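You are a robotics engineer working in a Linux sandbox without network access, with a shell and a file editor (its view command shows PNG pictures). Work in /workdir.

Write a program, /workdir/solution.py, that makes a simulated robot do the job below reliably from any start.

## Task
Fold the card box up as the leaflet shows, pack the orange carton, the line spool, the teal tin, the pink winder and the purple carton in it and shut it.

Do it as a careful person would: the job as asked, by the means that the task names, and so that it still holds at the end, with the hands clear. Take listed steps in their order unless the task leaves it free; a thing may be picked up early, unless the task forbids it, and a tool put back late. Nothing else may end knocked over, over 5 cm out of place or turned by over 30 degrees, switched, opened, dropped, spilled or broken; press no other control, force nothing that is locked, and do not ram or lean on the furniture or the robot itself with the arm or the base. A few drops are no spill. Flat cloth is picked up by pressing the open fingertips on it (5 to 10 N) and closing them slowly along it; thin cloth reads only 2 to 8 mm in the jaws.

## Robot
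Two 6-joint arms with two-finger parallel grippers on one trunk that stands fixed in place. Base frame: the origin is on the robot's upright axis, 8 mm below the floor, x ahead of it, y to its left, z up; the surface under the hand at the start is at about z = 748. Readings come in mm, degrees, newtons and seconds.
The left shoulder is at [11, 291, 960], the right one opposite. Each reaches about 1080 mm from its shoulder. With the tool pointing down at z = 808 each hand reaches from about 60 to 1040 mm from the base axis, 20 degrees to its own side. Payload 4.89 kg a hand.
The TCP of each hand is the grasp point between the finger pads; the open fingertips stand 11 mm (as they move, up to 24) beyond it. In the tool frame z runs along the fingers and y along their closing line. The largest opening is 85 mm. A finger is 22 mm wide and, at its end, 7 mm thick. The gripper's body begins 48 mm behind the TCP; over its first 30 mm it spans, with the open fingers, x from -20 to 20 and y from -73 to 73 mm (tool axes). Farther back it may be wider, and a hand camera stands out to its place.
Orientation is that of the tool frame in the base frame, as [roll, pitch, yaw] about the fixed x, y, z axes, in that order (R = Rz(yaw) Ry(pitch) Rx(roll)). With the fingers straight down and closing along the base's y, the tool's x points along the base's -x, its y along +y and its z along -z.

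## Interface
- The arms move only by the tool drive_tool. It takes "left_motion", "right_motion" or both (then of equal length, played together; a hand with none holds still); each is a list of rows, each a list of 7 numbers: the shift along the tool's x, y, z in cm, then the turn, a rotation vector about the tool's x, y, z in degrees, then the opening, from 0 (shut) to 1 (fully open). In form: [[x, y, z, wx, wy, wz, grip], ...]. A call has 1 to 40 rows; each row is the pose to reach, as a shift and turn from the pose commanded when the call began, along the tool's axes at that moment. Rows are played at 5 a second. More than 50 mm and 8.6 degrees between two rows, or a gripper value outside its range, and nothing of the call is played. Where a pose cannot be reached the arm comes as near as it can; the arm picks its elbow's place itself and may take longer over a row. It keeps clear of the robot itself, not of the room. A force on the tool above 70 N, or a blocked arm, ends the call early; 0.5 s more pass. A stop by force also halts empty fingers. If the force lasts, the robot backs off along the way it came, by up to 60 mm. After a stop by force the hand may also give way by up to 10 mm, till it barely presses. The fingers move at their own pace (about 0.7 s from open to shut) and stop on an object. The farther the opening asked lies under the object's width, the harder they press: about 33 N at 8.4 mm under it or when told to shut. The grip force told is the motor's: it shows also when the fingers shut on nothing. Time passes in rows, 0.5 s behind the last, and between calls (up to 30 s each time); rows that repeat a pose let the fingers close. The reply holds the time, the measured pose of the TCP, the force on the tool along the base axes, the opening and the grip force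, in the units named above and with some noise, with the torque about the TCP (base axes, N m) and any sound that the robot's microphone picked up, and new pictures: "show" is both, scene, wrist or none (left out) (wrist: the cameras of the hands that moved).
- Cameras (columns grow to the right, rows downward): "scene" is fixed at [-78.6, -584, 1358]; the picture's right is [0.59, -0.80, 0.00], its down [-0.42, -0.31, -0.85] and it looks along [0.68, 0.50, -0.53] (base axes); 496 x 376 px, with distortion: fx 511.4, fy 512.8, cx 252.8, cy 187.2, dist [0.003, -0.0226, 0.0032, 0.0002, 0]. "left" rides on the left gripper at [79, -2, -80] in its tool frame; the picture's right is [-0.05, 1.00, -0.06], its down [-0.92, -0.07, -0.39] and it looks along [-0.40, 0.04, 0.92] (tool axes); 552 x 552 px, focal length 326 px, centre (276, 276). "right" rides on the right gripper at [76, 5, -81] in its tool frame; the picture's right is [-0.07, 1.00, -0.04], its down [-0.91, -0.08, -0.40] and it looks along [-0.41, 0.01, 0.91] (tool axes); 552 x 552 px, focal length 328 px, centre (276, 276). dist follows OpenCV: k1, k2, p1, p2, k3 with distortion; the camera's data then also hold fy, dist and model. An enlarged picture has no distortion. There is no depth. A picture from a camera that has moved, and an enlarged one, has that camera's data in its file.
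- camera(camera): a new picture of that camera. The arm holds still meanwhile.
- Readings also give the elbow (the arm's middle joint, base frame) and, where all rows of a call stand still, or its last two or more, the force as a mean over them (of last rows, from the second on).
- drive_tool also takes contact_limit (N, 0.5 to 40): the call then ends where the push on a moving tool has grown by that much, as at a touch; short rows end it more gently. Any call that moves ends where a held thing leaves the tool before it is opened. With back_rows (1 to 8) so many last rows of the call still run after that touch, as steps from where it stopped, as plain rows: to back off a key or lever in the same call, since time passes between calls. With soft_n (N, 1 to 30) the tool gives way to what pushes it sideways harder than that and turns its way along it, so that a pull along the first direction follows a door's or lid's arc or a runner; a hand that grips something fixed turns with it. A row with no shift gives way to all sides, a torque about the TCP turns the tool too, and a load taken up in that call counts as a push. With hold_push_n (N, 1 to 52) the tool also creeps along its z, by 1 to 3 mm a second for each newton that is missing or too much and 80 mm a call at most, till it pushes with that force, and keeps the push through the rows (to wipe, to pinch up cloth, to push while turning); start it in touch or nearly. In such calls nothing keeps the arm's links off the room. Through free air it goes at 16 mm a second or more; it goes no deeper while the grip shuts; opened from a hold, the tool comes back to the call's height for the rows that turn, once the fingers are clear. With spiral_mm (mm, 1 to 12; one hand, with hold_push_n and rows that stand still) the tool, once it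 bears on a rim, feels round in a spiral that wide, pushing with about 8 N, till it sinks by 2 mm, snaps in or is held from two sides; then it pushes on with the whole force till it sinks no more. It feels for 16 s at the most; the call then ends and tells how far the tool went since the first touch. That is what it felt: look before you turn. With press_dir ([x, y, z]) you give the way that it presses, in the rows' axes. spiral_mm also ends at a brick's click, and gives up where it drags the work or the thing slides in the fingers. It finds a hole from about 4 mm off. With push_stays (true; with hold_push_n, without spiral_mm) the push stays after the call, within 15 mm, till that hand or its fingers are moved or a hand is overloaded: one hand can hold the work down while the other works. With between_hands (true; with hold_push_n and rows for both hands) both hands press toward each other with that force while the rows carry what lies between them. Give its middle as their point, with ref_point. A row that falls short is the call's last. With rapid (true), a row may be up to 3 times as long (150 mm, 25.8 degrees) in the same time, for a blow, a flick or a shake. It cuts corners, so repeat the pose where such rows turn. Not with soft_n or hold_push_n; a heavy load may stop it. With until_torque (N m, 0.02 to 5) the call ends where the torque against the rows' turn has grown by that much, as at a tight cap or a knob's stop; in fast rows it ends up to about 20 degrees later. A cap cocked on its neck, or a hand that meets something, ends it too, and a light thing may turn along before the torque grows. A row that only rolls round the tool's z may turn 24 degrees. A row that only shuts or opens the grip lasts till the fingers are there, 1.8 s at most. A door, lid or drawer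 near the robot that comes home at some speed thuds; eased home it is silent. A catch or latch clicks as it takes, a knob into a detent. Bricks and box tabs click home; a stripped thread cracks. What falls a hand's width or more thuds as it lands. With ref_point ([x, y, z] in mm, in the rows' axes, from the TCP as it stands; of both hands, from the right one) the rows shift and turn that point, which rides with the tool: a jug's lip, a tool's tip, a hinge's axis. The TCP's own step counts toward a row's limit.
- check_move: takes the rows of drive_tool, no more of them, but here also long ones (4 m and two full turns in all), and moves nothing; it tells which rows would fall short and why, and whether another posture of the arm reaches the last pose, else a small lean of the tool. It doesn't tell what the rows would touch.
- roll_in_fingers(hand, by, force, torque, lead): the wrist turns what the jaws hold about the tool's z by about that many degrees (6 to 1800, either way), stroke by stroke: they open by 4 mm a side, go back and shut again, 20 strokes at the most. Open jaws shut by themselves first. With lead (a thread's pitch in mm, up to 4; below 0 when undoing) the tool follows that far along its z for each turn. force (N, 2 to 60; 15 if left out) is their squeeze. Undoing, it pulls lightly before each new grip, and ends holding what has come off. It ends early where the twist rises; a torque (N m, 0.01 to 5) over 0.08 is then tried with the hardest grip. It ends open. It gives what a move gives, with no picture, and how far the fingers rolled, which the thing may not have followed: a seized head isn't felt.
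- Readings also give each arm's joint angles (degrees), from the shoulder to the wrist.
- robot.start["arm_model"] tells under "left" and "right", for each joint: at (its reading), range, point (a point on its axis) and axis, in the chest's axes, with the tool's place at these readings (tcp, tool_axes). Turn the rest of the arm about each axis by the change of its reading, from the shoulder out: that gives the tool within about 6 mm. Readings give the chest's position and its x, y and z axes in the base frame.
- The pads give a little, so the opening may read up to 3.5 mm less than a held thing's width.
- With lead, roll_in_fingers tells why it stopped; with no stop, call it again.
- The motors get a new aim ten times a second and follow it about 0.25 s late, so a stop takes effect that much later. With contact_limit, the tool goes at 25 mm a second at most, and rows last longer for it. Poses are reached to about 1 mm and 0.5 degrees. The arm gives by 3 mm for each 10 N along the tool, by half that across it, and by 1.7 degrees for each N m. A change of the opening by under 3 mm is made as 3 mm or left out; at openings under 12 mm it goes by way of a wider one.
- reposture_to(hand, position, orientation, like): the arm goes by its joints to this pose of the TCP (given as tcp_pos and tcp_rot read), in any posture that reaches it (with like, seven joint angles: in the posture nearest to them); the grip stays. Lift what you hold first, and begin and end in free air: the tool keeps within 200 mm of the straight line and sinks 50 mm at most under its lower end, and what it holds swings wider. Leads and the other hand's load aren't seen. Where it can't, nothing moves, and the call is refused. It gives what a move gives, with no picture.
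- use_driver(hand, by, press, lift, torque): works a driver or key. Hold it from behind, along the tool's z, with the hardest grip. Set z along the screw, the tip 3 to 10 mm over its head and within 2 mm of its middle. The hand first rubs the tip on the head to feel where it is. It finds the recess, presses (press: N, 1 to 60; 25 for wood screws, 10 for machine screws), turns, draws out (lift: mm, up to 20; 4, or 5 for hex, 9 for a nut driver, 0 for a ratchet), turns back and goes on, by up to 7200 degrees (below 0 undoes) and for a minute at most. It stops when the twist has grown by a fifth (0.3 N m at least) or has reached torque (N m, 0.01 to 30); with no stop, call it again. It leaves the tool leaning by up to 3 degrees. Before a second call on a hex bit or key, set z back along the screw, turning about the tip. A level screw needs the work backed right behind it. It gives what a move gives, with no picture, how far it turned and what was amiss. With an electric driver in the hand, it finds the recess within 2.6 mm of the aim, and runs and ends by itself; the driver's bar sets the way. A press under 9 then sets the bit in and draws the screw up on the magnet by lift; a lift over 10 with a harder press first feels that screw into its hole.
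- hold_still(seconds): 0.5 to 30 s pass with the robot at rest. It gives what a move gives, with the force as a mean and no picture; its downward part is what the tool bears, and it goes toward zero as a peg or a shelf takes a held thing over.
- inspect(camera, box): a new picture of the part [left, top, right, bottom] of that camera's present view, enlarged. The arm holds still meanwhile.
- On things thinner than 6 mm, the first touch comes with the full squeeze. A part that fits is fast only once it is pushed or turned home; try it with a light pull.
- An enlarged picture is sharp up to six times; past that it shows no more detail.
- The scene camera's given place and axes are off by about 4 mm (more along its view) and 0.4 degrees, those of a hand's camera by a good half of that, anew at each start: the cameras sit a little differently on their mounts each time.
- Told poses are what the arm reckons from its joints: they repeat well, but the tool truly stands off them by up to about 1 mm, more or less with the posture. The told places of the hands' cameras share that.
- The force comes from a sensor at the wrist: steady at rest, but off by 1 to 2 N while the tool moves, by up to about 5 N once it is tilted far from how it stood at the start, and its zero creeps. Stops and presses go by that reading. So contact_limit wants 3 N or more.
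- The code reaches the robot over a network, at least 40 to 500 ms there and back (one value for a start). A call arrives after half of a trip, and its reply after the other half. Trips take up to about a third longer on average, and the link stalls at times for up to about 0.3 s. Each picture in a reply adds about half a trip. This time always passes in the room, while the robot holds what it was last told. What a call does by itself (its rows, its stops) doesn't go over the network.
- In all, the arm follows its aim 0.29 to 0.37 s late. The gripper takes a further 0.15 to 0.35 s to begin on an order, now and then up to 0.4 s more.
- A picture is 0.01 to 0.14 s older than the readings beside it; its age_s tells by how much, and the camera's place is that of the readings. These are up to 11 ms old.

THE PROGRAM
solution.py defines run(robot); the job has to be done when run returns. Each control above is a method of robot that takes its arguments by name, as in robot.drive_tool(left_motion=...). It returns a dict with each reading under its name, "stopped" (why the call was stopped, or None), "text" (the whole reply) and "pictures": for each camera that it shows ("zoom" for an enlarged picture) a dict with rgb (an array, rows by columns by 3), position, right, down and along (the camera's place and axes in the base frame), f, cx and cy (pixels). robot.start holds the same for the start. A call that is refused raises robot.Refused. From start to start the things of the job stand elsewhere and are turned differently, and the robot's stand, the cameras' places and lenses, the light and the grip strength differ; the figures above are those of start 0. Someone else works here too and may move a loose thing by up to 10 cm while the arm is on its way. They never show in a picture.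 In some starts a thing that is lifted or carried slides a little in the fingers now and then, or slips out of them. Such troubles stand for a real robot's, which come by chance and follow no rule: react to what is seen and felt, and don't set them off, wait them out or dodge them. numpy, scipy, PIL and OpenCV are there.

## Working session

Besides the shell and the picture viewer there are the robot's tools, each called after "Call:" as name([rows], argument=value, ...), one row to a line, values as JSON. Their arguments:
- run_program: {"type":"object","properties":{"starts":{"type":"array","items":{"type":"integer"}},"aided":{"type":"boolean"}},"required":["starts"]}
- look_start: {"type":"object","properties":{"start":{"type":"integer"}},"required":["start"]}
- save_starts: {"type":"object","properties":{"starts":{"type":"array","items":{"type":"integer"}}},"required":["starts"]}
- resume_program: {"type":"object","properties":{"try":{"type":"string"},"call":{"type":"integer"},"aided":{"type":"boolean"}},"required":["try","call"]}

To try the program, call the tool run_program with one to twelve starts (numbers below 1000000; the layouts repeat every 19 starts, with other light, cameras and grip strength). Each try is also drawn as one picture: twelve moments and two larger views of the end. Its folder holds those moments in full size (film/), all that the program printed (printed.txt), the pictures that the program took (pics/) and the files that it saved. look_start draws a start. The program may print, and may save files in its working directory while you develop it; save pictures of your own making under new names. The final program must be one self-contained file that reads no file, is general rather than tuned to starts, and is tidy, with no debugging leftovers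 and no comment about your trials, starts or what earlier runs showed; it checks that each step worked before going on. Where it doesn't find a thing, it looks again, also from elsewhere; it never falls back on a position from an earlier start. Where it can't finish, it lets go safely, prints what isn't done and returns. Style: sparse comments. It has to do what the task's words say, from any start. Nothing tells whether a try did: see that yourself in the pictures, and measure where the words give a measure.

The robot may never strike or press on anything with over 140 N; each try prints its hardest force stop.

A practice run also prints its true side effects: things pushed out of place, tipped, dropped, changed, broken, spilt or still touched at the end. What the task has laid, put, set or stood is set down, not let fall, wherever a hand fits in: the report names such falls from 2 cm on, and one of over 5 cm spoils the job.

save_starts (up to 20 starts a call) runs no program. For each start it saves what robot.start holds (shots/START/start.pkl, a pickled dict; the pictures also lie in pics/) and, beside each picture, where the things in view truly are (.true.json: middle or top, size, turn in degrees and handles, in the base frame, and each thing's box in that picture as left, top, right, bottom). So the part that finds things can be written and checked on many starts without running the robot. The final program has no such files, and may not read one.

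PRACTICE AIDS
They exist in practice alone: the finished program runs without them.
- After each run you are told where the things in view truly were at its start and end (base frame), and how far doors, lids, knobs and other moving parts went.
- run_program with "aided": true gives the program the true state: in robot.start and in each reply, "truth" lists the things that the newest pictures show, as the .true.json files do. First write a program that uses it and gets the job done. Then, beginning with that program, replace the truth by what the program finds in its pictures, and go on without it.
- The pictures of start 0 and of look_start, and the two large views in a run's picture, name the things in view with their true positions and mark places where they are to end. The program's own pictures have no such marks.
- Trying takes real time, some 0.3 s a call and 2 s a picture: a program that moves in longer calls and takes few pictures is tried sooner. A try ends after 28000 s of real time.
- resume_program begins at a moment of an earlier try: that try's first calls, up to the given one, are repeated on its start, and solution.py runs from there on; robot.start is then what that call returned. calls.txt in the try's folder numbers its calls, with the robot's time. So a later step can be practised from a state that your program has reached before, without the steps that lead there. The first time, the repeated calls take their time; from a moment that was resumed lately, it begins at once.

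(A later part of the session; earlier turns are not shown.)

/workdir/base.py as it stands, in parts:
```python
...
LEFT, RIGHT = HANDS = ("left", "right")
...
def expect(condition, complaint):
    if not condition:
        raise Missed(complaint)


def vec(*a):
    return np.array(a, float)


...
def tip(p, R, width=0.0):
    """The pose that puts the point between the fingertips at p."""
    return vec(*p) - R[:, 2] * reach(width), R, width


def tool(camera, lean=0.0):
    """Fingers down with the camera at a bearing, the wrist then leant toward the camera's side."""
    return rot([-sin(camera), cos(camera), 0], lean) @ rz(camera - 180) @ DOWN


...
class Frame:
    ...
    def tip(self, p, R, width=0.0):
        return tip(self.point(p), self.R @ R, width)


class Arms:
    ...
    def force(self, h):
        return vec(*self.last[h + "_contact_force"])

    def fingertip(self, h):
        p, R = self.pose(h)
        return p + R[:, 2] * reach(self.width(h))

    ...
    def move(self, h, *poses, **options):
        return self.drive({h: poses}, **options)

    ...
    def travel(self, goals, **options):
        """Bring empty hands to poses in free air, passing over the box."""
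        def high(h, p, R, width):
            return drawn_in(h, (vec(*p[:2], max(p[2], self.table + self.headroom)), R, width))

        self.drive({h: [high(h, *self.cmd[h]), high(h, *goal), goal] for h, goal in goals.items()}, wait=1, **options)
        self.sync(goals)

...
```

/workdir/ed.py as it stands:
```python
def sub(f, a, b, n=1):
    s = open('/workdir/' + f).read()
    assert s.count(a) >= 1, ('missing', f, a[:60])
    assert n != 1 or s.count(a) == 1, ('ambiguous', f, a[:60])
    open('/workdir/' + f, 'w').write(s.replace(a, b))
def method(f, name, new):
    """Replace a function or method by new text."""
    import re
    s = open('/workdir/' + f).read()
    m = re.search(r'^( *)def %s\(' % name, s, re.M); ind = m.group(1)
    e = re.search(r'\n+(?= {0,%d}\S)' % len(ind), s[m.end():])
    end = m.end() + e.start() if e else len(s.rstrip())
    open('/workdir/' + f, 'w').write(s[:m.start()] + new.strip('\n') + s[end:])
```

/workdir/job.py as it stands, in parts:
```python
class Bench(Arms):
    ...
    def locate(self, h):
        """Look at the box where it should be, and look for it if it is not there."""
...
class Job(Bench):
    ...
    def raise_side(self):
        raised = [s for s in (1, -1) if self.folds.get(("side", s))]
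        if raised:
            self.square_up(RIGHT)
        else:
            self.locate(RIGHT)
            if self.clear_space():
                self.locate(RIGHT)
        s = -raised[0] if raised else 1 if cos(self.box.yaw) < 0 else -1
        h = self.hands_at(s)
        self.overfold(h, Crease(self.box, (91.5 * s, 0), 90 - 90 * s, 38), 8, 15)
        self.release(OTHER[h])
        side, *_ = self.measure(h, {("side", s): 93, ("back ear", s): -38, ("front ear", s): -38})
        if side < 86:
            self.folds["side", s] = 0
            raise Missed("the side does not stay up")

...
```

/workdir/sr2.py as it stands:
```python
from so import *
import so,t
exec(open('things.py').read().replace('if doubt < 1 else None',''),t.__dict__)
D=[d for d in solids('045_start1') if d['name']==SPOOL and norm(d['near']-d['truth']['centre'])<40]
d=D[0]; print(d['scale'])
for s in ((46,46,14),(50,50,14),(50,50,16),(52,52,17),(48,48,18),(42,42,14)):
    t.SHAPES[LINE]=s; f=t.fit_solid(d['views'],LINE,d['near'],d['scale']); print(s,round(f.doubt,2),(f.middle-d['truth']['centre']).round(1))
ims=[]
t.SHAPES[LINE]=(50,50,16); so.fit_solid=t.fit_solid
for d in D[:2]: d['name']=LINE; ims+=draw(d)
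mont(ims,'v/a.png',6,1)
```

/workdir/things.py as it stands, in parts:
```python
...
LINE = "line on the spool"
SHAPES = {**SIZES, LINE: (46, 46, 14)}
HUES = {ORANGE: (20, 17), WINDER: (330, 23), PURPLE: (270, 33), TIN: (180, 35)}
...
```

```bash
cd /workdir && sed -i 's/for s in ((46.*/for s in ((44,44,12),(45,45,12),(45,45,11),(44,44,13),(46,46,12)):/; /^ims=/,$d' sr2.py && python3 sr2.py
```

```text
1.0248183631324197
(44, 44, 12) 0.61 [0.8 0.9 4. ]
(45, 45, 12) 0.66 [1.  1.  3.3]
(45, 45, 11) 0.6 [0.9 0.8 4.2]
(44, 44, 13) 0.69 [0.8 1.1 3.2]
(46, 46, 12) 0.75 [1.1 0.9 2.5]
```

```bash
cd /workdir && sed -i 's/LINE: (46, 46, 14)/LINE: (45, 45, 12)/' things.py && mkdir -p old/v46 && cp base.py see.py things.py job.py dev.py old/v46/ && ./mk 'MAXMISS=6'
```

```text
(no output)
```

Call:
run_program(starts=[2,3,7,12,13,14,15,16,17,18], aided=true)

```text
start 2: the program ran to its end; ended at 916 s after 324 calls; force stops 0; side effects: none; picture: runs/046_start2/film.png
truly, at the start (base frame, mm): card box middle [559.0, 77.0, 745.0], turned -70.0 degrees; orange carton middle [646.0, 365.0, 754.0], turned -136.0 degrees; card box inside top [560.0, 77.0, 747.0], turned -70.0 degrees; line spool middle [520.0, 253.0, 753.0], turned -148.0 degrees; teal tin middle [509.0, -148.0, 755.0], turned -113.0 degrees; pink winder middle [464.0, -233.0, 753.0], turned 131.0 degrees; purple carton middle [622.0, -258.0, 754.0], turned 36.0 degrees; card box left side middle [521.0, 181.0, 745.0], turned to 0.0 degrees (shut 90.0, open 0.0); card box left back ear middle [594.0, 207.0, 745.0], turned to 0.0 degrees (shut 90.0, open 0.0); card box left front ear middle [447.0, 154.0, 745.0], turned to 0.0 degrees (shut 90.0, open 0.0); card box left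 lid wing middle [669.0, 223.0, 745.0], turned to 0.0 degrees (shut 90.0, open 0.0); card box back wall middle [632.0, 103.0, 745.0], turned to -0.0 degrees (shut 90.0, open 0.0); card box front wall middle [485.0, 50.0, 745.0], turned to -0.0 degrees (shut 90.0, open 0.0); card box wall top middle [464.0, 42.0, 745.0], turned to -0.0 degrees (shut 90.0, open 0.0); card box inner wall middle [443.0, 35.0, 745.0], turned to 0.0 degrees (shut 90.0, open 0.0); card box lid middle [701.0, 128.0, 745.0], turned to -0.0 degrees (shut 90.0, open 0.0)
truly, at the end (base frame, mm): card box middle [604.0, 14.0, 745.0], turned -10.0 degrees; card box inside top [605.0, 15.0, 747.0], turned -10.0 degrees; card box wall top middle [594.0, -42.0, 784.0], turned to 80.1 degrees (shut 90.0, open 0.0); card box front wall middle [594.0, -45.0, 764.0], turned to 89.3 degrees (shut 90.0, open 0.0); card box inner wall middle [595.0, -38.0, 766.0], turned to 98.7 degrees (shut 90.0, open 0.0); card box lid flap middle [596.0, -33.0, 764.0], turned to 83.7 degrees (shut 90.0, open 0.0); card box lid middle [606.0, 21.0, 781.0], turned to 95.7 degrees (shut 90.0, open 0.0); card box right side middle [694.0, -3.0, 764.0], turned to 92.0 degrees (shut 90.0, open 0.0); card box left side middle [514.0, 30.0, 764.0], turned to 90.0 degrees (shut 90.0, open 0.0); card box left lid wing middle [520.0, 34.0, 767.0], turned to 91.4 degrees (shut 90.0, open 0.0); card box back wall middle [615.0, 73.0, 764.0], turned to 86.9 degrees (shut 90.0, open 0.0); primer tin middle [974.0, -255.0, 769.0], turned -98.0 degrees
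truly, parts that move: card box left side turns from 90 (shut) to 0 (open) degrees: 0 at the start, 0 to 158.4 on the way, 90 at the end; card box left back ear turns from 90 (shut) to 0 (open) degrees: 0 at the start, -72.2 to 169.6 on the way, 89.3 at the end; card box left front ear turns from 90 (shut) to 0 (open) degrees: 0 at the start, -72.3 to 168.5 on the way, 89.5 at the end; card box left lid wing turns from 90 (shut) to 0 (open) degrees: 0 at the start, 0 to 161.8 on the way, 91.4 at the end; card box back wall turns from 90 (shut) to 0 (open) degrees: -0 at the start, -0.1 to 91.4 on the way, 86.9 at the end; card box front wall turns from 90 (shut) to 0 (open) degrees: -0 at the start, -0 to 91.8 on the way, 89.3 at the end; card box wall top turns from 90 (shut) to 0 (open) degrees: -0 at the start, -0 to 94.6 on the way, 80.1 at the end; card box inner wall turns from 90 (shut) to 0 (open) degrees: 0 at the start, 0 to 105.4 on the way, 98.7 at the end
finished
t=916 BW=86 FW=89 IW=98 LBE=89 LFE=89 LLW=91 LS=90 LID=95 LF=83 RBE=89 RFE=89 RLW=92 RS=92 WT=80

start 3: the program ran to its end; ended at 881 s after 314 calls; force stops 0; side effects: none; picture: runs/046_start3/film.png
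truly, at the start (base frame, mm): card box middle [577.0, -115.0, 742.0], turned -3.0 degrees; orange carton middle [764.0, 285.0, 752.0], turned 30.0 degrees; card box inside top [577.0, -113.0, 744.0], turned -3.0 degrees; line spool middle [430.0, 151.0, 750.0], turned 115.0 degrees; teal tin middle [782.0, -93.0, 751.0], turned 168.0 degrees; pink winder middle [626.0, -313.0, 750.0], turned -75.0 degrees; purple carton middle [769.0, -201.0, 751.0], turned -73.0 degrees; card box inner wall middle [571.0, -237.0, 742.0], turned to 0.0 degrees (shut 90.0, open 0.0); card box wall top middle [572.0, -215.0, 742.0], turned to -0.0 degrees (shut 90.0, open 0.0); card box front wall middle [573.0, -193.0, 742.0], turned to -0.0 degrees (shut 90.0, open 0.0); card box left front ear middle [463.0, -189.0, 742.0], turned to 0.0 degrees (shut 90.0, open 0.0); card box right front ear middle [684.0, -199.0, 742.0], turned to 0.0 degrees (shut 90.0, open 0.0); card box lid flap middle [587.0, 105.0, 742.0], turned to 0.0 degrees (shut 90.0, open 0.0); card box left lid wing middle [483.0, 43.0, 742.0], turned to 0.0 degrees (shut 90.0, open 0.0); card box lid middle [584.0, 36.0, 742.0], turned to -0.0 degrees (shut 90.0, open 0.0); card box left side middle [466.0, -110.0, 742.0], turned to 0.0 degrees (shut 90.0, open 0.0)
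truly, at the end (base frame, mm): card box middle [613.0, -149.0, 742.0], turned -10.0 degrees; card box wall top middle [602.0, -204.0, 781.0], turned to 80.3 degrees (shut 90.0, open 0.0); card box front wall middle [602.0, -207.0, 762.0], turned to 89.3 degrees (shut 90.0, open 0.0); card box inner wall middle [603.0, -200.0, 763.0], turned to 98.5 degrees (shut 90.0, open 0.0); card box lid flap middle [604.0, -195.0, 762.0], turned to 84.1 degrees (shut 90.0, open 0.0); card box lid middle [614.0, -142.0, 778.0], turned to 95.2 degrees (shut 90.0, open 0.0); card box right side middle [702.0, -165.0, 762.0], turned to 92.0 degrees (shut 90.0, open 0.0); card box left side middle [523.0, -132.0, 762.0], turned to 90.1 degrees (shut 90.0, open 0.0); card box left lid wing middle [528.0, -128.0, 765.0], turned to 92.2 degrees (shut 90.0, open 0.0); card box back wall middle [623.0, -89.0, 762.0], turned to 86.9 degrees (shut 90.0, open 0.0)
truly, parts that move: card box inner wall turns from 90 (shut) to 0 (open) degrees: 0 at the start, 0 to 103.5 on the way, 98.5 at the end; card box wall top turns from 90 (shut) to 0 (open) degrees: -0 at the start, -0 to 97.3 on the way, 80.3 at the end; card box front wall turns from 90 (shut) to 0 (open) degrees: -0 at the start, -0 to 91.5 on the way, 89.3 at the end; card box left front ear turns from 90 (shut) to 0 (open) degrees: 0 at the start, -68.2 to 168.6 on the way, 89.5 at the end; card box right front ear turns from 90 (shut) to 0 (open) degrees: 0 at the start, -71.1 to 168.6 on the way, 89.5 at the end; card box lid flap turns from 90 (shut) to 0 (open) degrees: 0 at the start, 0 to 127.3 on the way, 84.1 at the end; card box left lid wing turns from 90 (shut) to 0 (open) degrees: 0 at the start, 0 to 163 on the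 way, 92.2 at the end; card box lid turns from 90 (shut) to 0 (open) degrees: -0 at the start, -0 to 95.2 on the way, 95.2 at the end
finished
t=880 BW=86 FW=89 IW=98 LBE=89 LFE=89 LLW=92 LS=90 LID=95 LF=84 RBE=89 RFE=89 RLW=93 RS=92 WT=80

start 7: the program ran to its end; ended at 1054 s after 339 calls; force stops 0; side effects: none; picture: runs/046_start7/film.png
truly, at the start (base frame, mm): card box middle [790.0, 29.0, 738.0], turned -63.0 degrees; orange carton middle [685.0, -252.0, 746.0], turned -99.0 degrees; card box inside top [792.0, 30.0, 739.0], turned -63.0 degrees; line spool middle [748.0, -161.0, 745.0], turned -39.0 degrees; teal tin middle [717.0, 291.0, 746.0], turned -31.0 degrees; pink winder middle [854.0, 273.0, 746.0], turned -115.0 degrees; purple carton middle [850.0, -132.0, 747.0], turned 174.0 degrees; card box right front ear middle [770.0, -105.0, 738.0], turned to 0.0 degrees (shut 90.0, open 0.0); card box inner wall middle [681.0, -26.0, 738.0], turned to 0.0 degrees (shut 90.0, open 0.0); card box wall top middle [701.0, -17.0, 738.0], turned to -0.0 degrees (shut 90.0, open 0.0); card box front wall middle [720.0, -6.0, 738.0], turned to -0.0 degrees (shut 90.0, open 0.0); card box left side middle [740.0, 128.0, 738.0], turned to 0.0 degrees (shut 90.0, open 0.0); card box right side middle [840.0, -70.0, 738.0], turned to 0.0 degrees (shut 90.0, open 0.0); card box left front ear middle [670.0, 92.0, 738.0], turned to 0.0 degrees (shut 90.0, open 0.0); card box left back ear middle [810.0, 162.0, 738.0], turned to 0.0 degrees (shut 90.0, open 0.0); card box left lid wing middle [882.0, 188.0, 738.0], turned to 0.0 degrees (shut 90.0, open 0.0)
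truly, at the end (base frame, mm): card box middle [717.0, -74.0, 738.0], turned -10.0 degrees; card box wall top middle [707.0, -129.0, 777.0], turned to 79.8 degrees (shut 90.0, open 0.0); card box front wall middle [706.0, -132.0, 757.0], turned to 89.3 degrees (shut 90.0, open 0.0); card box inner wall middle [707.0, -125.0, 758.0], turned to 99.0 degrees (shut 90.0, open 0.0); card box lid middle [718.0, -67.0, 774.0], turned to 95.6 degrees (shut 90.0, open 0.0); card box right side middle [806.0, -90.0, 757.0], turned to 92.0 degrees (shut 90.0, open 0.0); card box left side middle [626.0, -57.0, 757.0], turned to 89.6 degrees (shut 90.0, open 0.0); card box left lid wing middle [633.0, -53.0, 760.0], turned to 92.5 degrees (shut 90.0, open 0.0); card box back wall middle [727.0, -14.0, 757.0], turned to 86.9 degrees (shut 90.0, open 0.0)
truly, parts that move: card box right front ear turns from 90 (shut) to 0 (open) degrees: 0 at the start, -69.1 to 169.1 on the way, 89.5 at the end; card box inner wall turns from 90 (shut) to 0 (open) degrees: 0 at the start, 0 to 109.3 on the way, 99 at the end; card box wall top turns from 90 (shut) to 0 (open) degrees: -0 at the start, -0 to 97.4 on the way, 79.8 at the end; card box front wall turns from 90 (shut) to 0 (open) degrees: -0 at the start, -0 to 91.5 on the way, 89.3 at the end; card box left side turns from 90 (shut) to 0 (open) degrees: 0 at the start, 0 to 156.1 on the way, 89.6 at the end; card box right side turns from 90 (shut) to 0 (open) degrees: 0 at the start, 0 to 157.5 on the way, 92 at the end; card box left front ear turns from 90 (shut) to 0 (open) degrees: 0 at the start, -64.7 to 167 on the way, 89.5 at the end; card box left back ear turns from 90 (shut) to 0 (open) degrees: 0 at the start, -64.7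 to 168.2 on the way, 89.2 at the end
finished
t=1054 BW=86 FW=89 IW=99 LBE=89 LFE=89 LLW=92 LS=89 LID=95 LF=83 RBE=89 RFE=89 RLW=94 RS=92 WT=79

start 12: the program ran to its end; ended at 946 s after 338 calls; force stops 0; side effects: none; picture: runs/046_start12/film.png
truly, at the start (base frame, mm): card box middle [646.0, -14.0, 737.0], turned -104.0 degrees; orange carton middle [595.0, -209.0, 745.0], turned 6.0 degrees; card box inside top [648.0, -14.0, 738.0], turned -104.0 degrees; line spool middle [775.0, -284.0, 745.0], turned 166.0 degrees; teal tin middle [714.0, -270.0, 745.0], turned -18.0 degrees; pink winder middle [609.0, 208.0, 745.0], turned 97.0 degrees; purple carton middle [737.0, 234.0, 745.0], turned -102.0 degrees; card box left front ear middle [596.0, 112.0, 737.0], turned to 0.0 degrees (shut 90.0, open 0.0); card box left side middle [673.0, 94.0, 737.0], turned to 0.0 degrees (shut 90.0, open 0.0); card box left back ear middle [748.0, 75.0, 737.0], turned to 0.0 degrees (shut 90.0, open 0.0); card box right back ear middle [695.0, -139.0, 737.0], turned to 0.0 degrees (shut 90.0, open 0.0); card box right side middle [620.0, -121.0, 737.0], turned to 0.0 degrees (shut 90.0, open 0.0); card box front wall middle [570.0, 5.0, 737.0], turned to -0.0 degrees (shut 90.0, open 0.0); card box wall top middle [549.0, 10.0, 737.0], turned to -0.0 degrees (shut 90.0, open 0.0); card box left lid wing middle [820.0, 47.0, 737.0], turned to 0.0 degrees (shut 90.0, open 0.0); card box inner wall middle [527.0, 16.0, 737.0], turned to 0.0 degrees (shut 90.0, open 0.0)
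truly, at the end (base frame, mm): card box middle [667.0, -99.0, 737.0], turned -10.0 degrees; card box inside top [667.0, -97.0, 738.0], turned -10.0 degrees; card box wall top middle [657.0, -154.0, 775.0], turned to 80.1 degrees (shut 90.0, open 0.0); card box front wall middle [657.0, -157.0, 756.0], turned to 89.3 degrees (shut 90.0, open 0.0); card box inner wall middle [658.0, -150.0, 757.0], turned to 98.7 degrees (shut 90.0, open 0.0); card box lid flap middle [659.0, -146.0, 754.0], turned to 83.4 degrees (shut 90.0, open 0.0); card box lid middle [668.0, -92.0, 772.0], turned to 96.0 degrees (shut 90.0, open 0.0); card box right side middle [757.0, -115.0, 756.0], turned to 92.0 degrees (shut 90.0, open 0.0); card box left side middle [577.0, -83.0, 756.0], turned to 90.1 degrees (shut 90.0, open 0.0); card box left lid wing middle [583.0, -79.0, 758.0], turned to 92.0 degrees (shut 90.0, open 0.0); card box back wall middle [678.0, -40.0, 756.0], turned to 86.9 degrees (shut 90.0, open 0.0); primer tin middle [1014.0, -382.0, 763.0], turned -110.0 degrees
truly, parts that move: card box left front ear turns from 90 (shut) to 0 (open) degrees: 0 at the start, -69.8 to 167.9 on the way, 89.5 at the end; card box left side turns from 90 (shut) to 0 (open) degrees: 0 at the start, 0 to 157.7 on the way, 90.1 at the end; card box left back ear turns from 90 (shut) to 0 (open) degrees: 0 at the start, -69.7 to 168.1 on the way, 89.3 at the end; card box right back ear turns from 90 (shut) to 0 (open) degrees: 0 at the start, -69.2 to 168.3 on the way, 89.4 at the end; card box right side turns from 90 (shut) to 0 (open) degrees: 0 at the start, 0 to 157.5 on the way, 92 at the end; card box front wall turns from 90 (shut) to 0 (open) degrees: -0 at the start, -0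 to 91.7 on the way, 89.3 at the end; card box wall top turns from 90 (shut) to 0 (open) degrees: -0 at the start, -0 to 97.2 on the way, 80.1 at the end; card box left lid wing turns from 90 (shut) to 0 (open) degrees: 0 at the start, 0 to 162.4 on the way, 92 at the end
missed 323 shut () the lid does not stay shut
missed 330 shut () the lid does not stay shut
finished
t=946 BW=86 FW=89 IW=98 LBE=89 LFE=89 LLW=92 LS=90 LID=96 LF=83 RBE=89 RFE=89 RLW=92 RS=92 WT=80

start 13: the program ran to its end; ended at 910 s after 337 calls; force stops 0; side effects: none; picture: runs/046_start13/film.png
truly, at the start (base frame, mm): card box middle [579.0, -211.0, 734.0], turned -109.0 degrees; orange carton middle [668.0, 68.0, 743.0], turned 167.0 degrees; card box inside top [581.0, -211.0, 736.0], turned -109.0 degrees; line spool middle [521.0, 35.0, 741.0], turned 101.0 degrees; teal tin middle [424.0, -299.0, 743.0], turned 4.0 degrees; pink winder middle [410.0, -467.0, 742.0], turned 72.0 degrees; purple carton middle [585.0, -441.0, 742.0], turned 153.0 degrees; card box right back ear middle [618.0, -340.0, 734.0], turned to 0.0 degrees (shut 90.0, open 0.0); card box right side middle [544.0, -315.0, 734.0], turned to 0.0 degrees (shut 90.0, open 0.0); card box right lid wing middle [693.0, -355.0, 734.0], turned to 0.0 degrees (shut 90.0, open 0.0); card box left front ear middle [540.0, -81.0, 734.0], turned to -0.0 degrees (shut 90.0, open 0.0); card box right front ear middle [469.0, -290.0, 734.0], turned to -0.0 degrees (shut 90.0, open 0.0); card box left side middle [615.0, -106.0, 734.0], turned to 0.0 degrees (shut 90.0, open 0.0); card box back wall middle [654.0, -236.0, 734.0], turned to -0.0 degrees (shut 90.0, open 0.0); card box lid middle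 [723.0, -259.0, 734.0], turned to 0.0 degrees (shut 90.0, open 0.0); card box left back ear middle [688.0, -131.0, 734.0], turned to 0.0 degrees (shut 90.0, open 0.0)
truly, at the end (base frame, mm): card box middle [597.0, -280.0, 734.0], turned -10.0 degrees; card box inside top [598.0, -278.0, 736.0], turned -10.0 degrees; card box wall top middle [587.0, -335.0, 773.0], turned to 80.4 degrees (shut 90.0, open 0.0); card box front wall middle [587.0, -338.0, 753.0], turned to 89.3 degrees (shut 90.0, open 0.0); card box inner wall middle [588.0, -331.0, 755.0], turned to 98.4 degrees (shut 90.0, open 0.0); card box lid flap middle [589.0, -327.0, 755.0], turned to 84.7 degrees (shut 90.0, open 0.0); card box lid middle [599.0, -273.0, 771.0], turned to 94.7 degrees (shut 90.0, open 0.0); card box right side middle [687.0, -296.0, 753.0], turned to 92.0 degrees (shut 90.0, open 0.0); card box left lid wing middle [513.0, -260.0, 757.0], turned to 92.3 degrees (shut 90.0, open 0.0); card box left side middle [507.0, -264.0, 753.0], turned to 89.9 degrees (shut 90.0, open 0.0); card box back wall middle [608.0, -221.0, 753.0], turned to 86.8 degrees (shut 90.0, open 0.0); primer tin middle [933.0, -547.0, 760.0], turned -36.0 degrees; card box leaflet middle [944.0, -148.0, 865.0], turned -95.0 degrees
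truly, parts that move: card box right back ear turns from 90 (shut) to 0 (open) degrees: 0 at the start, -70.4 to 169.2 on the way, 89.4 at the end; card box right side turns from 90 (shut) to 0 (open) degrees: 0 at the start, 0 to 157.9 on the way, 92 at the end; card box right lid wing turns from 90 (shut) to 0 (open) degrees: 0 at the start, 0 to 163 on the way, 92 at the end; card box left front ear turns from 90 (shut) to 0 (open) degrees: -0 at the start, -69.4 to 168.7 on the way, 89.5 at the end; card box right front ear turns from 90 (shut) to 0 (open) degrees: -0 at the start, -70.4 to 167.6 on the way, 89.5 at the end; card box left side turns from 90 (shut) to 0 (open) degrees: 0 at the start, 0 to 157.6 on the way, 89.9 at the end; card box back wall turns from 90 (shut) to 0 (open) degrees: -0 at the start, -0.2 to 91.6 on the way, 86.8 at the end; card box lid turns from 90 (shut) to 0 (open) degrees: 0 at the start, 0 to 94.7 on the way, 94.7 at the end
finished
t=910 BW=86 FW=89 IW=98 LBE=89 LFE=89 LLW=92 LS=89 LID=94 LF=84 RBE=89 RFE=89 RLW=92 RS=92 WT=80

start 14: the program ran to its end; ended at 923 s after 328 calls; force stops 0; side effects: none; picture: runs/046_start14/film.png
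truly, at the start (base frame, mm): card box middle [521.0, -92.0, 745.0], turned -125.0 degrees; orange carton middle [771.0, -11.0, 753.0], turned -83.0 degrees; card box inside top [522.0, -93.0, 747.0], turned -125.0 degrees; line spool middle [620.0, 101.0, 753.0], turned 28.0 degrees; teal tin middle [598.0, -460.0, 753.0], turned -15.0 degrees; pink winder middle [417.0, -277.0, 753.0], turned -101.0 degrees; purple carton middle [761.0, -344.0, 754.0], turned 10.0 degrees; card box left front ear middle [519.0, 44.0, 745.0], turned to 0.0 degrees (shut 90.0, open 0.0); card box right lid wing middle [589.0, -263.0, 745.0], turned to 0.0 degrees (shut 90.0, open 0.0); card box right back ear middle [521.0, -227.0, 745.0], turned to 0.0 degrees (shut 90.0, open 0.0); card box left side middle [584.0, -1.0, 745.0], turned to 0.0 degrees (shut 90.0, open 0.0); card box right side middle [457.0, -183.0, 745.0], turned to 0.0 degrees (shut 90.0, open 0.0); card box left back ear middle [648.0, -46.0, 745.0], turned to 0.0 degrees (shut 90.0, open 0.0); card box front wall middle [457.0, -47.0, 745.0], turned to -0.0 degrees (shut 90.0, open 0.0); card box wall top middle [438.0, -34.0, 745.0], turned to -0.0 degrees (shut 90.0, open 0.0); card box inner wall middle [420.0, -22.0, 745.0], turned to -0.0 degrees (shut 90.0, open 0.0)
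truly, at the end (base frame, mm): card box middle [589.0, -197.0, 745.0], turned -10.0 degrees; card box wall top middle [579.0, -252.0, 784.0], turned to 80.4 degrees (shut 90.0, open 0.0); card box front wall middle [578.0, -255.0, 765.0], turned to 89.3 degrees (shut 90.0, open 0.0); card box inner wall middle [580.0, -248.0, 766.0], turned to 98.4 degrees (shut 90.0, open 0.0); card box lid flap middle [580.0, -244.0, 764.0], turned to 83.7 degrees (shut 90.0, open 0.0); card box lid middle [590.0, -190.0, 781.0], turned to 95.6 degrees (shut 90.0, open 0.0); card box right side middle [678.0, -213.0, 765.0], turned to 92.0 degrees (shut 90.0, open 0.0); card box left side middle [499.0, -180.0, 765.0], turned to 89.6 degrees (shut 90.0, open 0.0); card box left lid wing middle [505.0, -176.0, 767.0], turned to 93.2 degrees (shut 90.0, open 0.0); card box back wall middle [600.0, -138.0, 765.0], turned to 86.9 degrees (shut 90.0, open 0.0); primer tin middle [942.0, -524.0, 768.0], turned -56.0 degrees
truly, parts that move: card box left front ear turns from 90 (shut) to 0 (open) degrees: 0 at the start, -71.4 to 167.6 on the way, 89.5 at the end; card box right lid wing turns from 90 (shut) to 0 (open) degrees: 0 at the start, 0 to 162.7 on the way, 92.6 at the end; card box right back ear turns from 90 (shut) to 0 (open) degrees: 0 at the start, -70.6 to 169.4 on the way, 89.4 at the end; card box left side turns from 90 (shut) to 0 (open) degrees: 0 at the start, 0 to 158.2 on the way, 89.6 at the end; card box right side turns from 90 (shut) to 0 (open) degrees: 0 at the start, 0 to 157.9 on the way, 92 at the end; card box left back ear turns from 90 (shut) to 0 (open) degrees: 0 at the start, -71.3 to 170 on the way, 89.2 at the end; card box front wall turns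 from 90 (shut) to 0 (open) degrees: -0 at the start, -0 to 91.7 on the way, 89.3 at the end; card box wall top turns from 90 (shut) to 0 (open) degrees: -0 at the start, -0 to 97.1 on the way, 80.4 at the end
finished
t=923 BW=87 FW=89 IW=98 LBE=89 LFE=89 LLW=93 LS=89 LID=95 LF=83 RBE=89 RFE=89 RLW=92 RS=92 WT=80

start 15: the program ran to its end; ended at 849 s after 319 calls; force stops 0; side effects: none; picture: runs/046_start15/film.png
truly, at the start (base frame, mm): card box middle [575.0, -139.0, 744.0], turned -135.0 degrees; orange carton middle [600.0, 117.0, 752.0], turned 9.0 degrees; card box inside top [576.0, -141.0, 745.0], turned -135.0 degrees; line spool middle [705.0, 77.0, 752.0], turned -73.0 degrees; teal tin middle [548.0, -323.0, 753.0], turned 87.0 degrees; pink winder middle [667.0, -469.0, 752.0], turned -88.0 degrees; purple carton middle [671.0, -398.0, 752.0], turned 59.0 degrees; card box left front ear middle [597.0, -5.0, 744.0], turned to 0.0 degrees (shut 90.0, open 0.0); card box left side middle [653.0, -61.0, 744.0], turned to 0.0 degrees (shut 90.0, open 0.0); card box left back ear middle [707.0, -117.0, 744.0], turned to 0.0 degrees (shut 90.0, open 0.0); card box wall top middle [504.0, -68.0, 744.0], turned to -0.0 degrees (shut 90.0, open 0.0); card box front wall middle [519.0, -84.0, 744.0], turned to -0.0 degrees (shut 90.0, open 0.0); card box inner wall middle [488.0, -52.0, 744.0], turned to 0.0 degrees (shut 90.0, open 0.0); card box right lid wing middle [611.0, -319.0, 744.0], turned to 0.0 degrees (shut 90.0, open 0.0); card box right back ear middle [551.0, -272.0, 744.0], turned to 0.0 degrees (shut 90.0, open 0.0); card box back wall middle [630.0, -195.0, 744.0], turned to -0.0 degrees (shut 90.0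, open 0.0)
truly, at the end (base frame, mm): card box middle [622.0, -246.0, 744.0], turned -10.0 degrees; card box inside top [622.0, -245.0, 745.0], turned -10.0 degrees; card box wall top middle [612.0, -302.0, 783.0], turned to 80.0 degrees (shut 90.0, open 0.0); card box front wall middle [611.0, -305.0, 763.0], turned to 89.3 degrees (shut 90.0, open 0.0); card box inner wall middle [612.0, -298.0, 765.0], turned to 98.8 degrees (shut 90.0, open 0.0); card box lid middle [623.0, -239.0, 779.0], turned to 95.7 degrees (shut 90.0, open 0.0); card box right side middle [711.0, -262.0, 763.0], turned to 91.9 degrees (shut 90.0, open 0.0); card box left side middle [531.0, -230.0, 763.0], turned to 89.7 degrees (shut 90.0, open 0.0); card box left lid wing middle [538.0, -226.0, 766.0], turned to 93.1 degrees (shut 90.0, open 0.0); card box back wall middle [632.0, -187.0, 763.0], turned to 86.9 degrees (shut 90.0, open 0.0); primer tin middle [986.0, -530.0, 769.0], turned -44.0 degrees
truly, parts that move: card box left front ear turns from 90 (shut) to 0 (open) degrees: 0 at the start, -69.5 to 169.9 on the way, 89.5 at the end; card box left side turns from 90 (shut) to 0 (open) degrees: 0 at the start, 0 to 157.6 on the way, 89.7 at the end; card box left back ear turns from 90 (shut) to 0 (open) degrees: 0 at the start, -69.4 to 169.4 on the way, 89.2 at the end; card box wall top turns from 90 (shut) to 0 (open) degrees: -0 at the start, -0 to 97.1 on the way, 80 at the end; card box front wall turns from 90 (shut) to 0 (open) degrees: -0 at the start, -0.1 to 91.8 on the way, 89.3 at the end; card box inner wall turns from 90 (shut) to 0 (open) degrees: 0 at the start, 0 to 103.3 on the way, 98.8 at the end; card box right lid wing turns from 90 (shut) to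 0 (open) degrees: 0 at the start, 0 to 163.2 on the way, 92.3 at the end; card box right back ear turns from 90 (shut) to 0 (open) degrees: 0 at the start, -70 to 170.3 on the way, 89.4 at the end
finished
t=849 BW=86 FW=89 IW=98 LBE=89 LFE=89 LLW=93 LS=89 LID=95 LF=83 RBE=89 RFE=89 RLW=92 RS=91 WT=80

start 16: the program ran to its end; ended at 928 s after 325 calls; force stops 0; side effects: none; picture: runs/046_start16/film.png
truly, at the start (base frame, mm): card box middle [488.0, 165.0, 744.0], turned -65.0 degrees; orange carton middle [523.0, -35.0, 752.0], turned 150.0 degrees; card box inside top [490.0, 166.0, 745.0], turned -65.0 degrees; line spool middle [606.0, -132.0, 752.0], turned 161.0 degrees; teal tin middle [734.0, 26.0, 753.0], turned -103.0 degrees; pink winder middle [427.0, 352.0, 752.0], turned 133.0 degrees; purple carton middle [464.0, 446.0, 752.0], turned -77.0 degrees; card box right side middle [536.0, 65.0, 744.0], turned to 0.0 degrees (shut 90.0, open 0.0); card box right front ear middle [464.0, 31.0, 744.0], turned to 0.0 degrees (shut 90.0, open 0.0); card box right back ear middle [605.0, 98.0, 744.0], turned to 0.0 degrees (shut 90.0, open 0.0); card box left back ear middle [511.0, 298.0, 744.0], turned to 0.0 degrees (shut 90.0, open 0.0); card box left lid wing middle [584.0, 322.0, 744.0], turned to 0.0 degrees (shut 90.0, open 0.0); card box right lid wing middle [670.0, 140.0, 744.0], turned to 0.0 degrees (shut 90.0, open 0.0); card box left side middle [441.0, 265.0, 744.0], turned to 0.0 degrees (shut 90.0, open 0.0); card box front wall middle [417.0, 131.0, 744.0], turned to -0.0 degrees (shut 90.0, open 0.0); card box wall top middle [397.0, 122.0, 744.0], turned to -0.0 degrees (shut 90.0, open 0.0)
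truly, at the end (base frame, mm): card box middle [564.0, 102.0, 744.0], turned -10.0 degrees; card box wall top middle [555.0, 47.0, 782.0], turned to 80.1 degrees (shut 90.0, open 0.0); card box front wall middle [554.0, 44.0, 763.0], turned to 89.3 degrees (shut 90.0, open 0.0); card box inner wall middle [555.0, 51.0, 764.0], turned to 98.6 degrees (shut 90.0, open 0.0); card box lid flap middle [556.0, 55.0, 762.0], turned to 83.8 degrees (shut 90.0, open 0.0); card box lid middle [566.0, 109.0, 779.0], turned to 95.5 degrees (shut 90.0, open 0.0); card box right side middle [654.0, 86.0, 763.0], turned to 92.0 degrees (shut 90.0, open 0.0); card box left side middle [474.0, 118.0, 763.0], turned to 90.2 degrees (shut 90.0, open 0.0); card box left lid wing middle [480.0, 122.0, 766.0], turned to 91.5 degrees (shut 90.0, open 0.0); card box back wall middle [575.0, 161.0, 763.0], turned to 86.9 degrees (shut 90.0, open 0.0); card box leaflet middle [910.0, 270.0, 875.0], turned -87.0 degrees
truly, parts that move: card box right side turns from 90 (shut) to 0 (open) degrees: 0 at the start, 0 to 157.7 on the way, 92 at the end; card box right front ear turns from 90 (shut) to 0 (open) degrees: 0 at the start, -69.8 to 168.8 on the way, 89.5 at the end; card box right back ear turns from 90 (shut) to 0 (open) degrees: 0 at the start, -69.7 to 168 on the way, 89.4 at the end; card box left back ear turns from 90 (shut) to 0 (open) degrees: 0 at the start, -72 to 169.3 on the way, 89.3 at the end; card box left lid wing turns from 90 (shut) to 0 (open) degrees: 0 at the start, 0 to 161.1 on the way, 91.5 at the end; card box right lid wing turns from 90 (shut) to 0 (open) degrees: 0 at the start, 0 to 165.1 on the way, 93.8 at the end; card box left side turns from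 90 (shut) to 0 (open) degrees: 0 at the start, 0 to 158.4 on the way, 90.2 at the end; card box front wall turns from 90 (shut) to 0 (open) degrees: -0 at the start, -0 to 91.9 on the way, 89.3 at the end
finished
t=928 BW=86 FW=89 IW=98 LBE=89 LFE=89 LLW=91 LS=90 LID=95 LF=83 RBE=89 RFE=89 RLW=93 RS=92 WT=80

start 17: the program ran to its end; ended at 941 s after 340 calls; force stops 0; side effects: none; picture: runs/046_start17/film.png
truly, at the start (base frame, mm): card box middle [567.0, 210.0, 749.0], turned -114.0 degrees; orange carton middle [447.0, 422.0, 758.0], turned -70.0 degrees; card box inside top [568.0, 209.0, 751.0], turned -114.0 degrees; line spool middle [652.0, -66.0, 756.0], turned 136.0 degrees; teal tin middle [731.0, -46.0, 757.0], turned -56.0 degrees; pink winder middle [698.0, 383.0, 758.0], turned 177.0 degrees; purple carton middle [579.0, -12.0, 758.0], turned -146.0 degrees; card box left front ear middle [539.0, 343.0, 749.0], turned to 0.0 degrees (shut 90.0, open 0.0); card box left side middle [611.0, 311.0, 749.0], turned to 0.0 degrees (shut 90.0, open 0.0); card box left back ear middle [682.0, 279.0, 749.0], turned to 0.0 degrees (shut 90.0, open 0.0); card box wall top middle [475.0, 250.0, 749.0], turned to -0.0 degrees (shut 90.0, open 0.0); card box inner wall middle [455.0, 259.0, 749.0], turned to 0.0 degrees (shut 90.0, open 0.0); card box front wall middle [495.0, 241.0, 749.0], turned to -0.0 degrees (shut 90.0, open 0.0); card box right back ear middle [593.0, 78.0, 749.0], turned to 0.0 degrees (shut 90.0, open 0.0); card box right lid wing middle [666.0, 55.0, 749.0], turned to 0.0 degrees (shut 90.0, open 0.0); card box right side middle [522.0, 109.0, 749.0], turned to 0.0 degrees (shut 90.0, open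 0.0)
truly, at the end (base frame, mm): card box middle [605.0, 114.0, 749.0], turned -10.0 degrees; card box inside top [606.0, 115.0, 751.0], turned -10.0 degrees; card box wall top middle [596.0, 58.0, 788.0], turned to 80.4 degrees (shut 90.0, open 0.0); card box front wall middle [595.0, 55.0, 768.0], turned to 89.3 degrees (shut 90.0, open 0.0); card box inner wall middle [596.0, 62.0, 770.0], turned to 98.4 degrees (shut 90.0, open 0.0); card box lid flap middle [597.0, 67.0, 768.0], turned to 83.7 degrees (shut 90.0, open 0.0); card box lid middle [607.0, 121.0, 785.0], turned to 95.6 degrees (shut 90.0, open 0.0); card box right side middle [695.0, 98.0, 768.0], turned to 91.5 degrees (shut 90.0, open 0.0); card box left side middle [515.0, 130.0, 768.0], turned to 90.1 degrees (shut 90.0, open 0.0); card box left lid wing middle [521.0, 134.0, 771.0], turned to 91.2 degrees (shut 90.0, open 0.0); card box back wall middle [616.0, 173.0, 768.0], turned to 86.9 degrees (shut 90.0, open 0.0); card box leaflet middle [916.0, 277.0, 880.0], turned -79.0 degrees
truly, parts that move: card box left front ear turns from 90 (shut) to 0 (open) degrees: 0 at the start, -72.2 to 169.4 on the way, 89.5 at the end; card box left side turns from 90 (shut) to 0 (open) degrees: 0 at the start, 0 to 158.4 on the way, 90.1 at the end; card box left back ear turns from 90 (shut) to 0 (open) degrees: 0 at the start, -72.2 to 169.9 on the way, 89.3 at the end; card box wall top turns from 90 (shut) to 0 (open) degrees: -0 at the start, -0 to 95.6 on the way, 80.4 at the end; card box inner wall turns from 90 (shut) to 0 (open) degrees: 0 at the start, 0 to 106.2 on the way, 98.4 at the end; card box front wall turns from 90 (shut) to 0 (open) degrees: -0 at the start, -0 to 91.9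 on the way, 89.3 at the end; card box right back ear turns from 90 (shut) to 0 (open) degrees: 0 at the start, -68 to 170.4 on the way, 89.4 at the end; card box right lid wing turns from 90 (shut) to 0 (open) degrees: 0 at the start, 0 to 162.4 on the way, 92 at the end
missed 233 pack ('orange carton',) nothing is in the fingers
finished
t=941 BW=86 FW=89 IW=98 LBE=89 LFE=89 LLW=91 LS=90 LID=95 LF=83 RBE=89 RFE=89 RLW=92 RS=91 WT=80

start 18: the program ran to its end; ended at 951 s after 327 calls; force stops 0; side effects: none; picture: runs/046_start18/film.png
truly, at the start (base frame, mm): card box middle [464.0, 71.0, 749.0], turned -56.0 degrees; orange carton middle [582.0, 341.0, 757.0], turned 105.0 degrees; card box inside top [466.0, 72.0, 750.0], turned -56.0 degrees; line spool middle [386.0, 289.0, 756.0], turned -75.0 degrees; teal tin middle [744.0, -21.0, 758.0], turned -106.0 degrees; pink winder middle [571.0, -120.0, 756.0], turned 106.0 degrees; purple carton middle [630.0, -164.0, 757.0], turned 86.0 degrees; card box left lid wing middle [535.0, 241.0, 749.0], turned to 0.0 degrees (shut 90.0, open 0.0); card box right side middle [526.0, -21.0, 749.0], turned to 0.0 degrees (shut 90.0, open 0.0); card box right front ear middle [460.0, -65.0, 749.0], turned to 0.0 degrees (shut 90.0, open 0.0); card box left back ear middle [467.0, 206.0, 749.0], turned to 0.0 degrees (shut 90.0, open 0.0); card box right back ear middle [590.0, 23.0, 749.0], turned to 0.0 degrees (shut 90.0, open 0.0); card box lid flap middle [647.0, 194.0, 749.0], turned to 0.0 degrees (shut 90.0, open 0.0); card box lid middle [590.0, 156.0, 749.0], turned to -0.0 degrees (shut 90.0, open 0.0); card box left side middle [402.0, 163.0, 749.0], turned to 0.0 degrees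 (shut 90.0, open 0.0); card box front wall middle [399.0, 27.0, 749.0], turned to -0.0 degrees (shut 90.0, open 0.0)
truly, at the end (base frame, mm): card box middle [540.0, 14.0, 749.0], turned -10.0 degrees; card box wall top middle [530.0, -41.0, 788.0], turned to 80.5 degrees (shut 90.0, open 0.0); card box front wall middle [530.0, -44.0, 768.0], turned to 89.3 degrees (shut 90.0, open 0.0); card box inner wall middle [531.0, -38.0, 769.0], turned to 98.3 degrees (shut 90.0, open 0.0); card box lid flap middle [532.0, -33.0, 768.0], turned to 84.2 degrees (shut 90.0, open 0.0); card box lid middle [542.0, 21.0, 785.0], turned to 95.1 degrees (shut 90.0, open 0.0); card box right side middle [630.0, -2.0, 768.0], turned to 92.0 degrees (shut 90.0, open 0.0); card box left side middle [450.0, 30.0, 768.0], turned to 90.2 degrees (shut 90.0, open 0.0); card box left lid wing middle [456.0, 34.0, 771.0], turned to 92.4 degrees (shut 90.0, open 0.0); card box back wall middle [551.0, 73.0, 768.0], turned to 86.9 degrees (shut 90.0, open 0.0); card box leaflet middle [922.0, 218.0, 880.0], turned -82.0 degrees
truly, parts that move: card box left lid wing turns from 90 (shut) to 0 (open) degrees: 0 at the start, 0 to 162.3 on the way, 92.4 at the end; card box right side turns from 90 (shut) to 0 (open) degrees: 0 at the start, 0 to 158.2 on the way, 92 at the end; card box right front ear turns from 90 (shut) to 0 (open) degrees: 0 at the start, -71.4 to 168.2 on the way, 89.5 at the end; card box left back ear turns from 90 (shut) to 0 (open) degrees: 0 at the start, -71.6 to 168.9 on the way, 89.3 at the end; card box right back ear turns from 90 (shut) to 0 (open) degrees: 0 at the start, -71.3 to 167.3 on the way, 89.4 at the end; card box lid flap turns from 90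 (shut) to 0 (open) degrees: 0 at the start, 0 to 127.6 on the way, 84.2 at the end; card box lid turns from 90 (shut) to 0 (open) degrees: -0 at the start, -0 to 95.1 on the way, 95.1 at the end; card box left side turns from 90 (shut) to 0 (open) degrees: 0 at the start, 0 to 158.2 on the way, 90.2 at the end
finished
t=951 BW=86 FW=89 IW=98 LBE=89 LFE=89 LLW=92 LS=90 LID=95 LF=84 RBE=89 RFE=89 RLW=93 RS=92 WT=80
```

```bash
cd /workdir && awk '/def roll_front/,/def raise_back/' old/v39/job.py | tail -22; for r in 039_start0 039_start1 046_start3; do echo $r; awk '/== step 6/,/== step 7/' runs/$r/log.txt | sed -E 's/ t[0-9]+ / /; s/<[a-z_<]+//; s/ w-?0.[0-9]\/[0-9]+//g' | cut -c1-150 | sed -n '10,26p'; done
```

```text
        def tuck(a, r, deeper=0.0):
            return inner.at(6.3 + r * sin(a) + 1.5 * cos(a) - deeper * cos(20),
                            39 + max(a - 82, 0) / 10 - r * cos(a) + 1.5 * sin(a) + deeper * sin(20), 20)

        self.move(LEFT, inner.at(60, 80, 20), inner.at(24, 80, 20), step=20, wait=2)
        self.move(LEFT, *[tuck(a, 36.8, 6 + (a - 70) / 12) for a in range(130, 69, -10)], step=6)
        self.move(LEFT, *[tuck(a, 31) for a in range(60, 29, -10)], step=5)
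        for y in (8, -2, -8, -14):
            self.move(LEFT, inner.at(y, 14.5, 20), step=2)
        self.move(LEFT, inner.at(-10, 7, 20), step=2)
        self.move(LEFT, inner.at(18, 12, 20), inner.at(40, 50, 20), step=5)
        self.rest(LEFT)
        crest = self.box.local(self.fingertip(RIGHT)) * Y + 2 * Y
        self.move(RIGHT, self.box.tip(crest + 60 * Z, tool(-90, 33)), self.box.tip(crest + 55 * Z, tool(-90)), step=15)
        self.move(RIGHT, self.box.tip(crest + 31 * Z, tool(-90)), step=4, wait=5)
        expect(self.force(RIGHT)[2] > 12 and self.fingertip(RIGHT)[2] < self.table + 43, "the front wall is not rolled")
        self.folds.update({"front": 90, "top": 90, "inner": 90, ("front ear", 1): 90, ("front ear", -1): 90})
        self.middle, self.sweep = vec(0, 80, 0), 183
        self.centre[0] -= np.clip(0.3 * (self.centre[0] - 650), -40, 40)

    def raise_back(self):
039_start0
171 roll_front L[0.3,-13.7,29.0] F[-1,-2,8] r[1.2,-59.7,39.8] F[-4,-2,29]
172 roll_front L[0.5,-24.9,11.0] F[-1,3,5] r[1.3,-60.0,39.6] F[-4,-3,28]
173 roll_front L[1.3,-31.5,9.6] F[-1,24,0] r[2.2,-62.8,39.2] F[-2,-13,27]
174 roll_front L[1.3,-43.3,9.8] F[-0,18,2] r[2.4,-62.3,39.5] F[-2,-13,28]
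175 roll_front L[1.7,-45.1,10.2] F[-2,30,4] r[2.8,-63.8,39.2] F[-1,-18,27]
   ! heard: click, click
176 roll_front L[2.0,-48.3,10.4] F[-2,38,4] r[3.1,-67.1,39.4] F[-2,-26,28]
177 roll_front L[2.0,-48.3,10.1] F[-3,30,16] r[3.1,-67.1,39.4] F[-0,-26,27]
178 roll_front L[0.5,-9.1,45.6] F[0,0,0] r[2.5,-61.4,39.6] F[-1,-9,28]
179 travel L[-89.5,314.6,169.0] F[0,-0,0] r[2.5,-61.3,39.6] F[-1,-9,28]
180 roll_front R[-0.6,-59.2,54.9] F[0,-0,-0]
181 roll_front R[-0.7,-58.3,40.7] F[-5,1,24]
== step 7 raise the back wall call 181
039_start1
175 roll_front L[-0.4,-13.3,30.9] F[-2,0,9] r[1.6,-59.7,39.5] F[-3,-5,27]
176 roll_front L[-0.4,-24.3,10.1] F[-0,2,1] r[1.6,-60.1,39.2] F[-3,-6,27]
177 roll_front L[0.0,-33.8,9.2] F[-0,18,0] r[1.6,-62.6,39.1] F[-3,-13,25]
178 roll_front L[0.2,-42.0,8.6] F[1,-0,0]
   ! heard: click, click / stops so far: 1, the hardest at 70 N / stopped in row 6 (right hand): the force on the tool passed its limit at 70 N (the r
   MISSED 178 roll_front () stopped in row 6 (right hand): the force on the tool passed its limit at 70 N (the readings are from after the stop); the 
179 retreat L[-0.1,-42.0,8.5] F[1,2,0] w8.0/0
   ! stops so far: 1, the hardest at 70 N
180 retreat L[0.6,-42.7,167.7] F[2,-0,-0] w8.0/0
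   ! stops so far: 1, the hardest at 70 N
181 retreat R[1.8,-61.6,40.4] F[1,1,-1] w8.0/0
   ! stops so far: 1, the hardest at 70 N
182 retreat R[1.5,-61.4,167.0] F[1,-2,-7] w8.0/0
   ! stops so far: 1, the hardest at 70 N
183 travel L[-89.6,312.5,171.3] F[1,-0,0]
   ! stops so far: 1, the hardest at 70 N
184 travel R[48.5,48.8,200.6] F[1,1,0] w85.0/0 | FW=89 IW=98 LBE=95 RBE=95 RFE=89 RS=92 WT=80 box[1,-2,2] 0.0 tilt0
046_start3
135 tuck_front L[-0.3,-14.0,30.4] F[-1,0,6] r[0.4,-58.9,39.6] F[-2,-5,24]
136 tuck_front L[-0.0,-25.2,11.3] F[-3,5,3] r[0.5,-59.2,39.4] F[-2,-5,24]
137 tuck_front L[0.7,-32.5,10.2] F[-2,24,-1] r[1.2,-62.1,39.3] F[-1,-15,23]
138 tuck_front L[1.0,-44.8,10.8] F[-0,19,-0] r[1.8,-62.4,39.5] F[-2,-15,24]
139 tuck_front L[1.1,-46.8,10.8] F[-3,30,1] r[2.2,-64.1,39.7] F[-1,-20,24]
140 tuck_front L[1.9,-49.0,10.9] F[-3,38,2] r[2.8,-66.4,39.8] F[0,-26,22]
   ! heard: click, click
141 tuck_front L[-0.3,-10.0,46.8] F[-1,1,-2] r[2.0,-60.9,39.7] F[-0,-10,23]
142 travel L[-92.6,312.4,170.3] F[0,-0,-0] r[2.0,-60.8,39.7] F[0,-10,23]
143 release R[0.4,-58.2,90.0] F[1,-1,1] w24.8/0
== step 7 raise the back wall call 143
```

```bash
cd /workdir && python3 - <<'E'
from ed import *
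sub('job.py','''        self.middle, self.sweep = vec(0, 80, 0), 183
''','''        self.locate(RIGHT)
        self.travel({RIGHT: self.box.tip([0, -56.5, 55], tool(-90))})
        self.move(RIGHT, self.box.tip([0, -56.5, 31], tool(-90)), step=4, wait=5)
        expect(self.force(RIGHT)[2] > 12 and self.fingertip(RIGHT)[2] < self.table + 43, "the front wall is not rolled")
        self.middle, self.sweep = vec(0, 80, 0), 183
''')
E
for r in runs/046_* runs/039_*; do echo -n "${r#runs/} "; awk '/shut the lid/,0' $r/log.txt | grep "   fit" | tail -n +3 | cut -c8-100 | tr '\n' ';'; echo; done; ./cl 046_start17 226 243 170 | sed 's/ | .*//'
```

```text
046_start12 True like 0.73/0.80 at 667,-100,735 350 back 84 err -0.5,0.9,0.0;True like 0.70/0.69 at 668,-100,735 350 back 85 err -1.3,1.1,0.0;True like 0.69/0.76 at 667,-100,735 350 back 84 err -0.4,0.9,0.0;True like 0.90/0.69 at 668,-100,735 350 back 85 err -1.1,0.8,-0.1;
046_start13 
046_start14 
046_start15 
046_start16 
046_start17 
046_start18 
046_start2 
046_start3 
046_start7 
039_start0 
039_start1 
039_start10 
039_start11 
039_start2 
039_start4 
039_start5 
039_start6 
039_start8 
039_start9 
226 travel L[-231.1,-91.6,75.9] F[-2,0,1] w85.2/0
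   things 
227 grasp L[-229.5,-90.8,44.7] F[-1,-1,1] w46.0/0
228 lower L[-229.3,-91.1,5.8] F[-1,0,1] w46.0/0
229 grasp L[-229.3,-90.8,6.6] F[-0,-0,-0] w23.2/0
230 grasp L[-229.3,-90.8,6.4] F[-0,0,-0] w19.2/0
231 grasp L[-229.3,-90.8,6.3] F[-0,0,-0] w15.2/0
232 grasp L[-229.3,-90.8,6.3] F[-0,0,-0] w11.2/0
233 carry L[-229.1,-91.1,53.5] F[-1,0,1] w11.2/0
   MISSED 233 pack ('orange carton',) nothing is in the fingers
234 retreat L[-229.2,-91.0,53.5] F[-1,0,1] w19.2/0
235 retreat L[-228.9,-91.0,165.7] F[-1,-0,0] w19.2/0
236 travel L[9.2,81.8,201.2] F[-2,1,1] w84.8/0
   fit True like 0.56/0.67 at 539,192,748 270 back 33 err 1.8,0.0,0.3
   things 
237 travel L[-221.2,-40.5,202.3] F[-0,1,1] w84.8/0
238 travel L[-256.6,-87.3,147.0] F[-0,0,0] w84.8/0
239 travel L[-193.9,-191.1,148.0] F[-1,0,1] w84.8/0
240 travel L[-100.4,-114.2,147.7] F[-1,1,1] w84.8/0
241 travel L[-191.6,-176.8,75.4] F[-0,-0,0] w84.8/0
   things 
242 grasp L[-190.5,-175.5,44.1] F[-1,-1,0] w46.8/0
243 lower L[-190.6,-175.4,6.0] F[-0,0,1] w46.8/0
```

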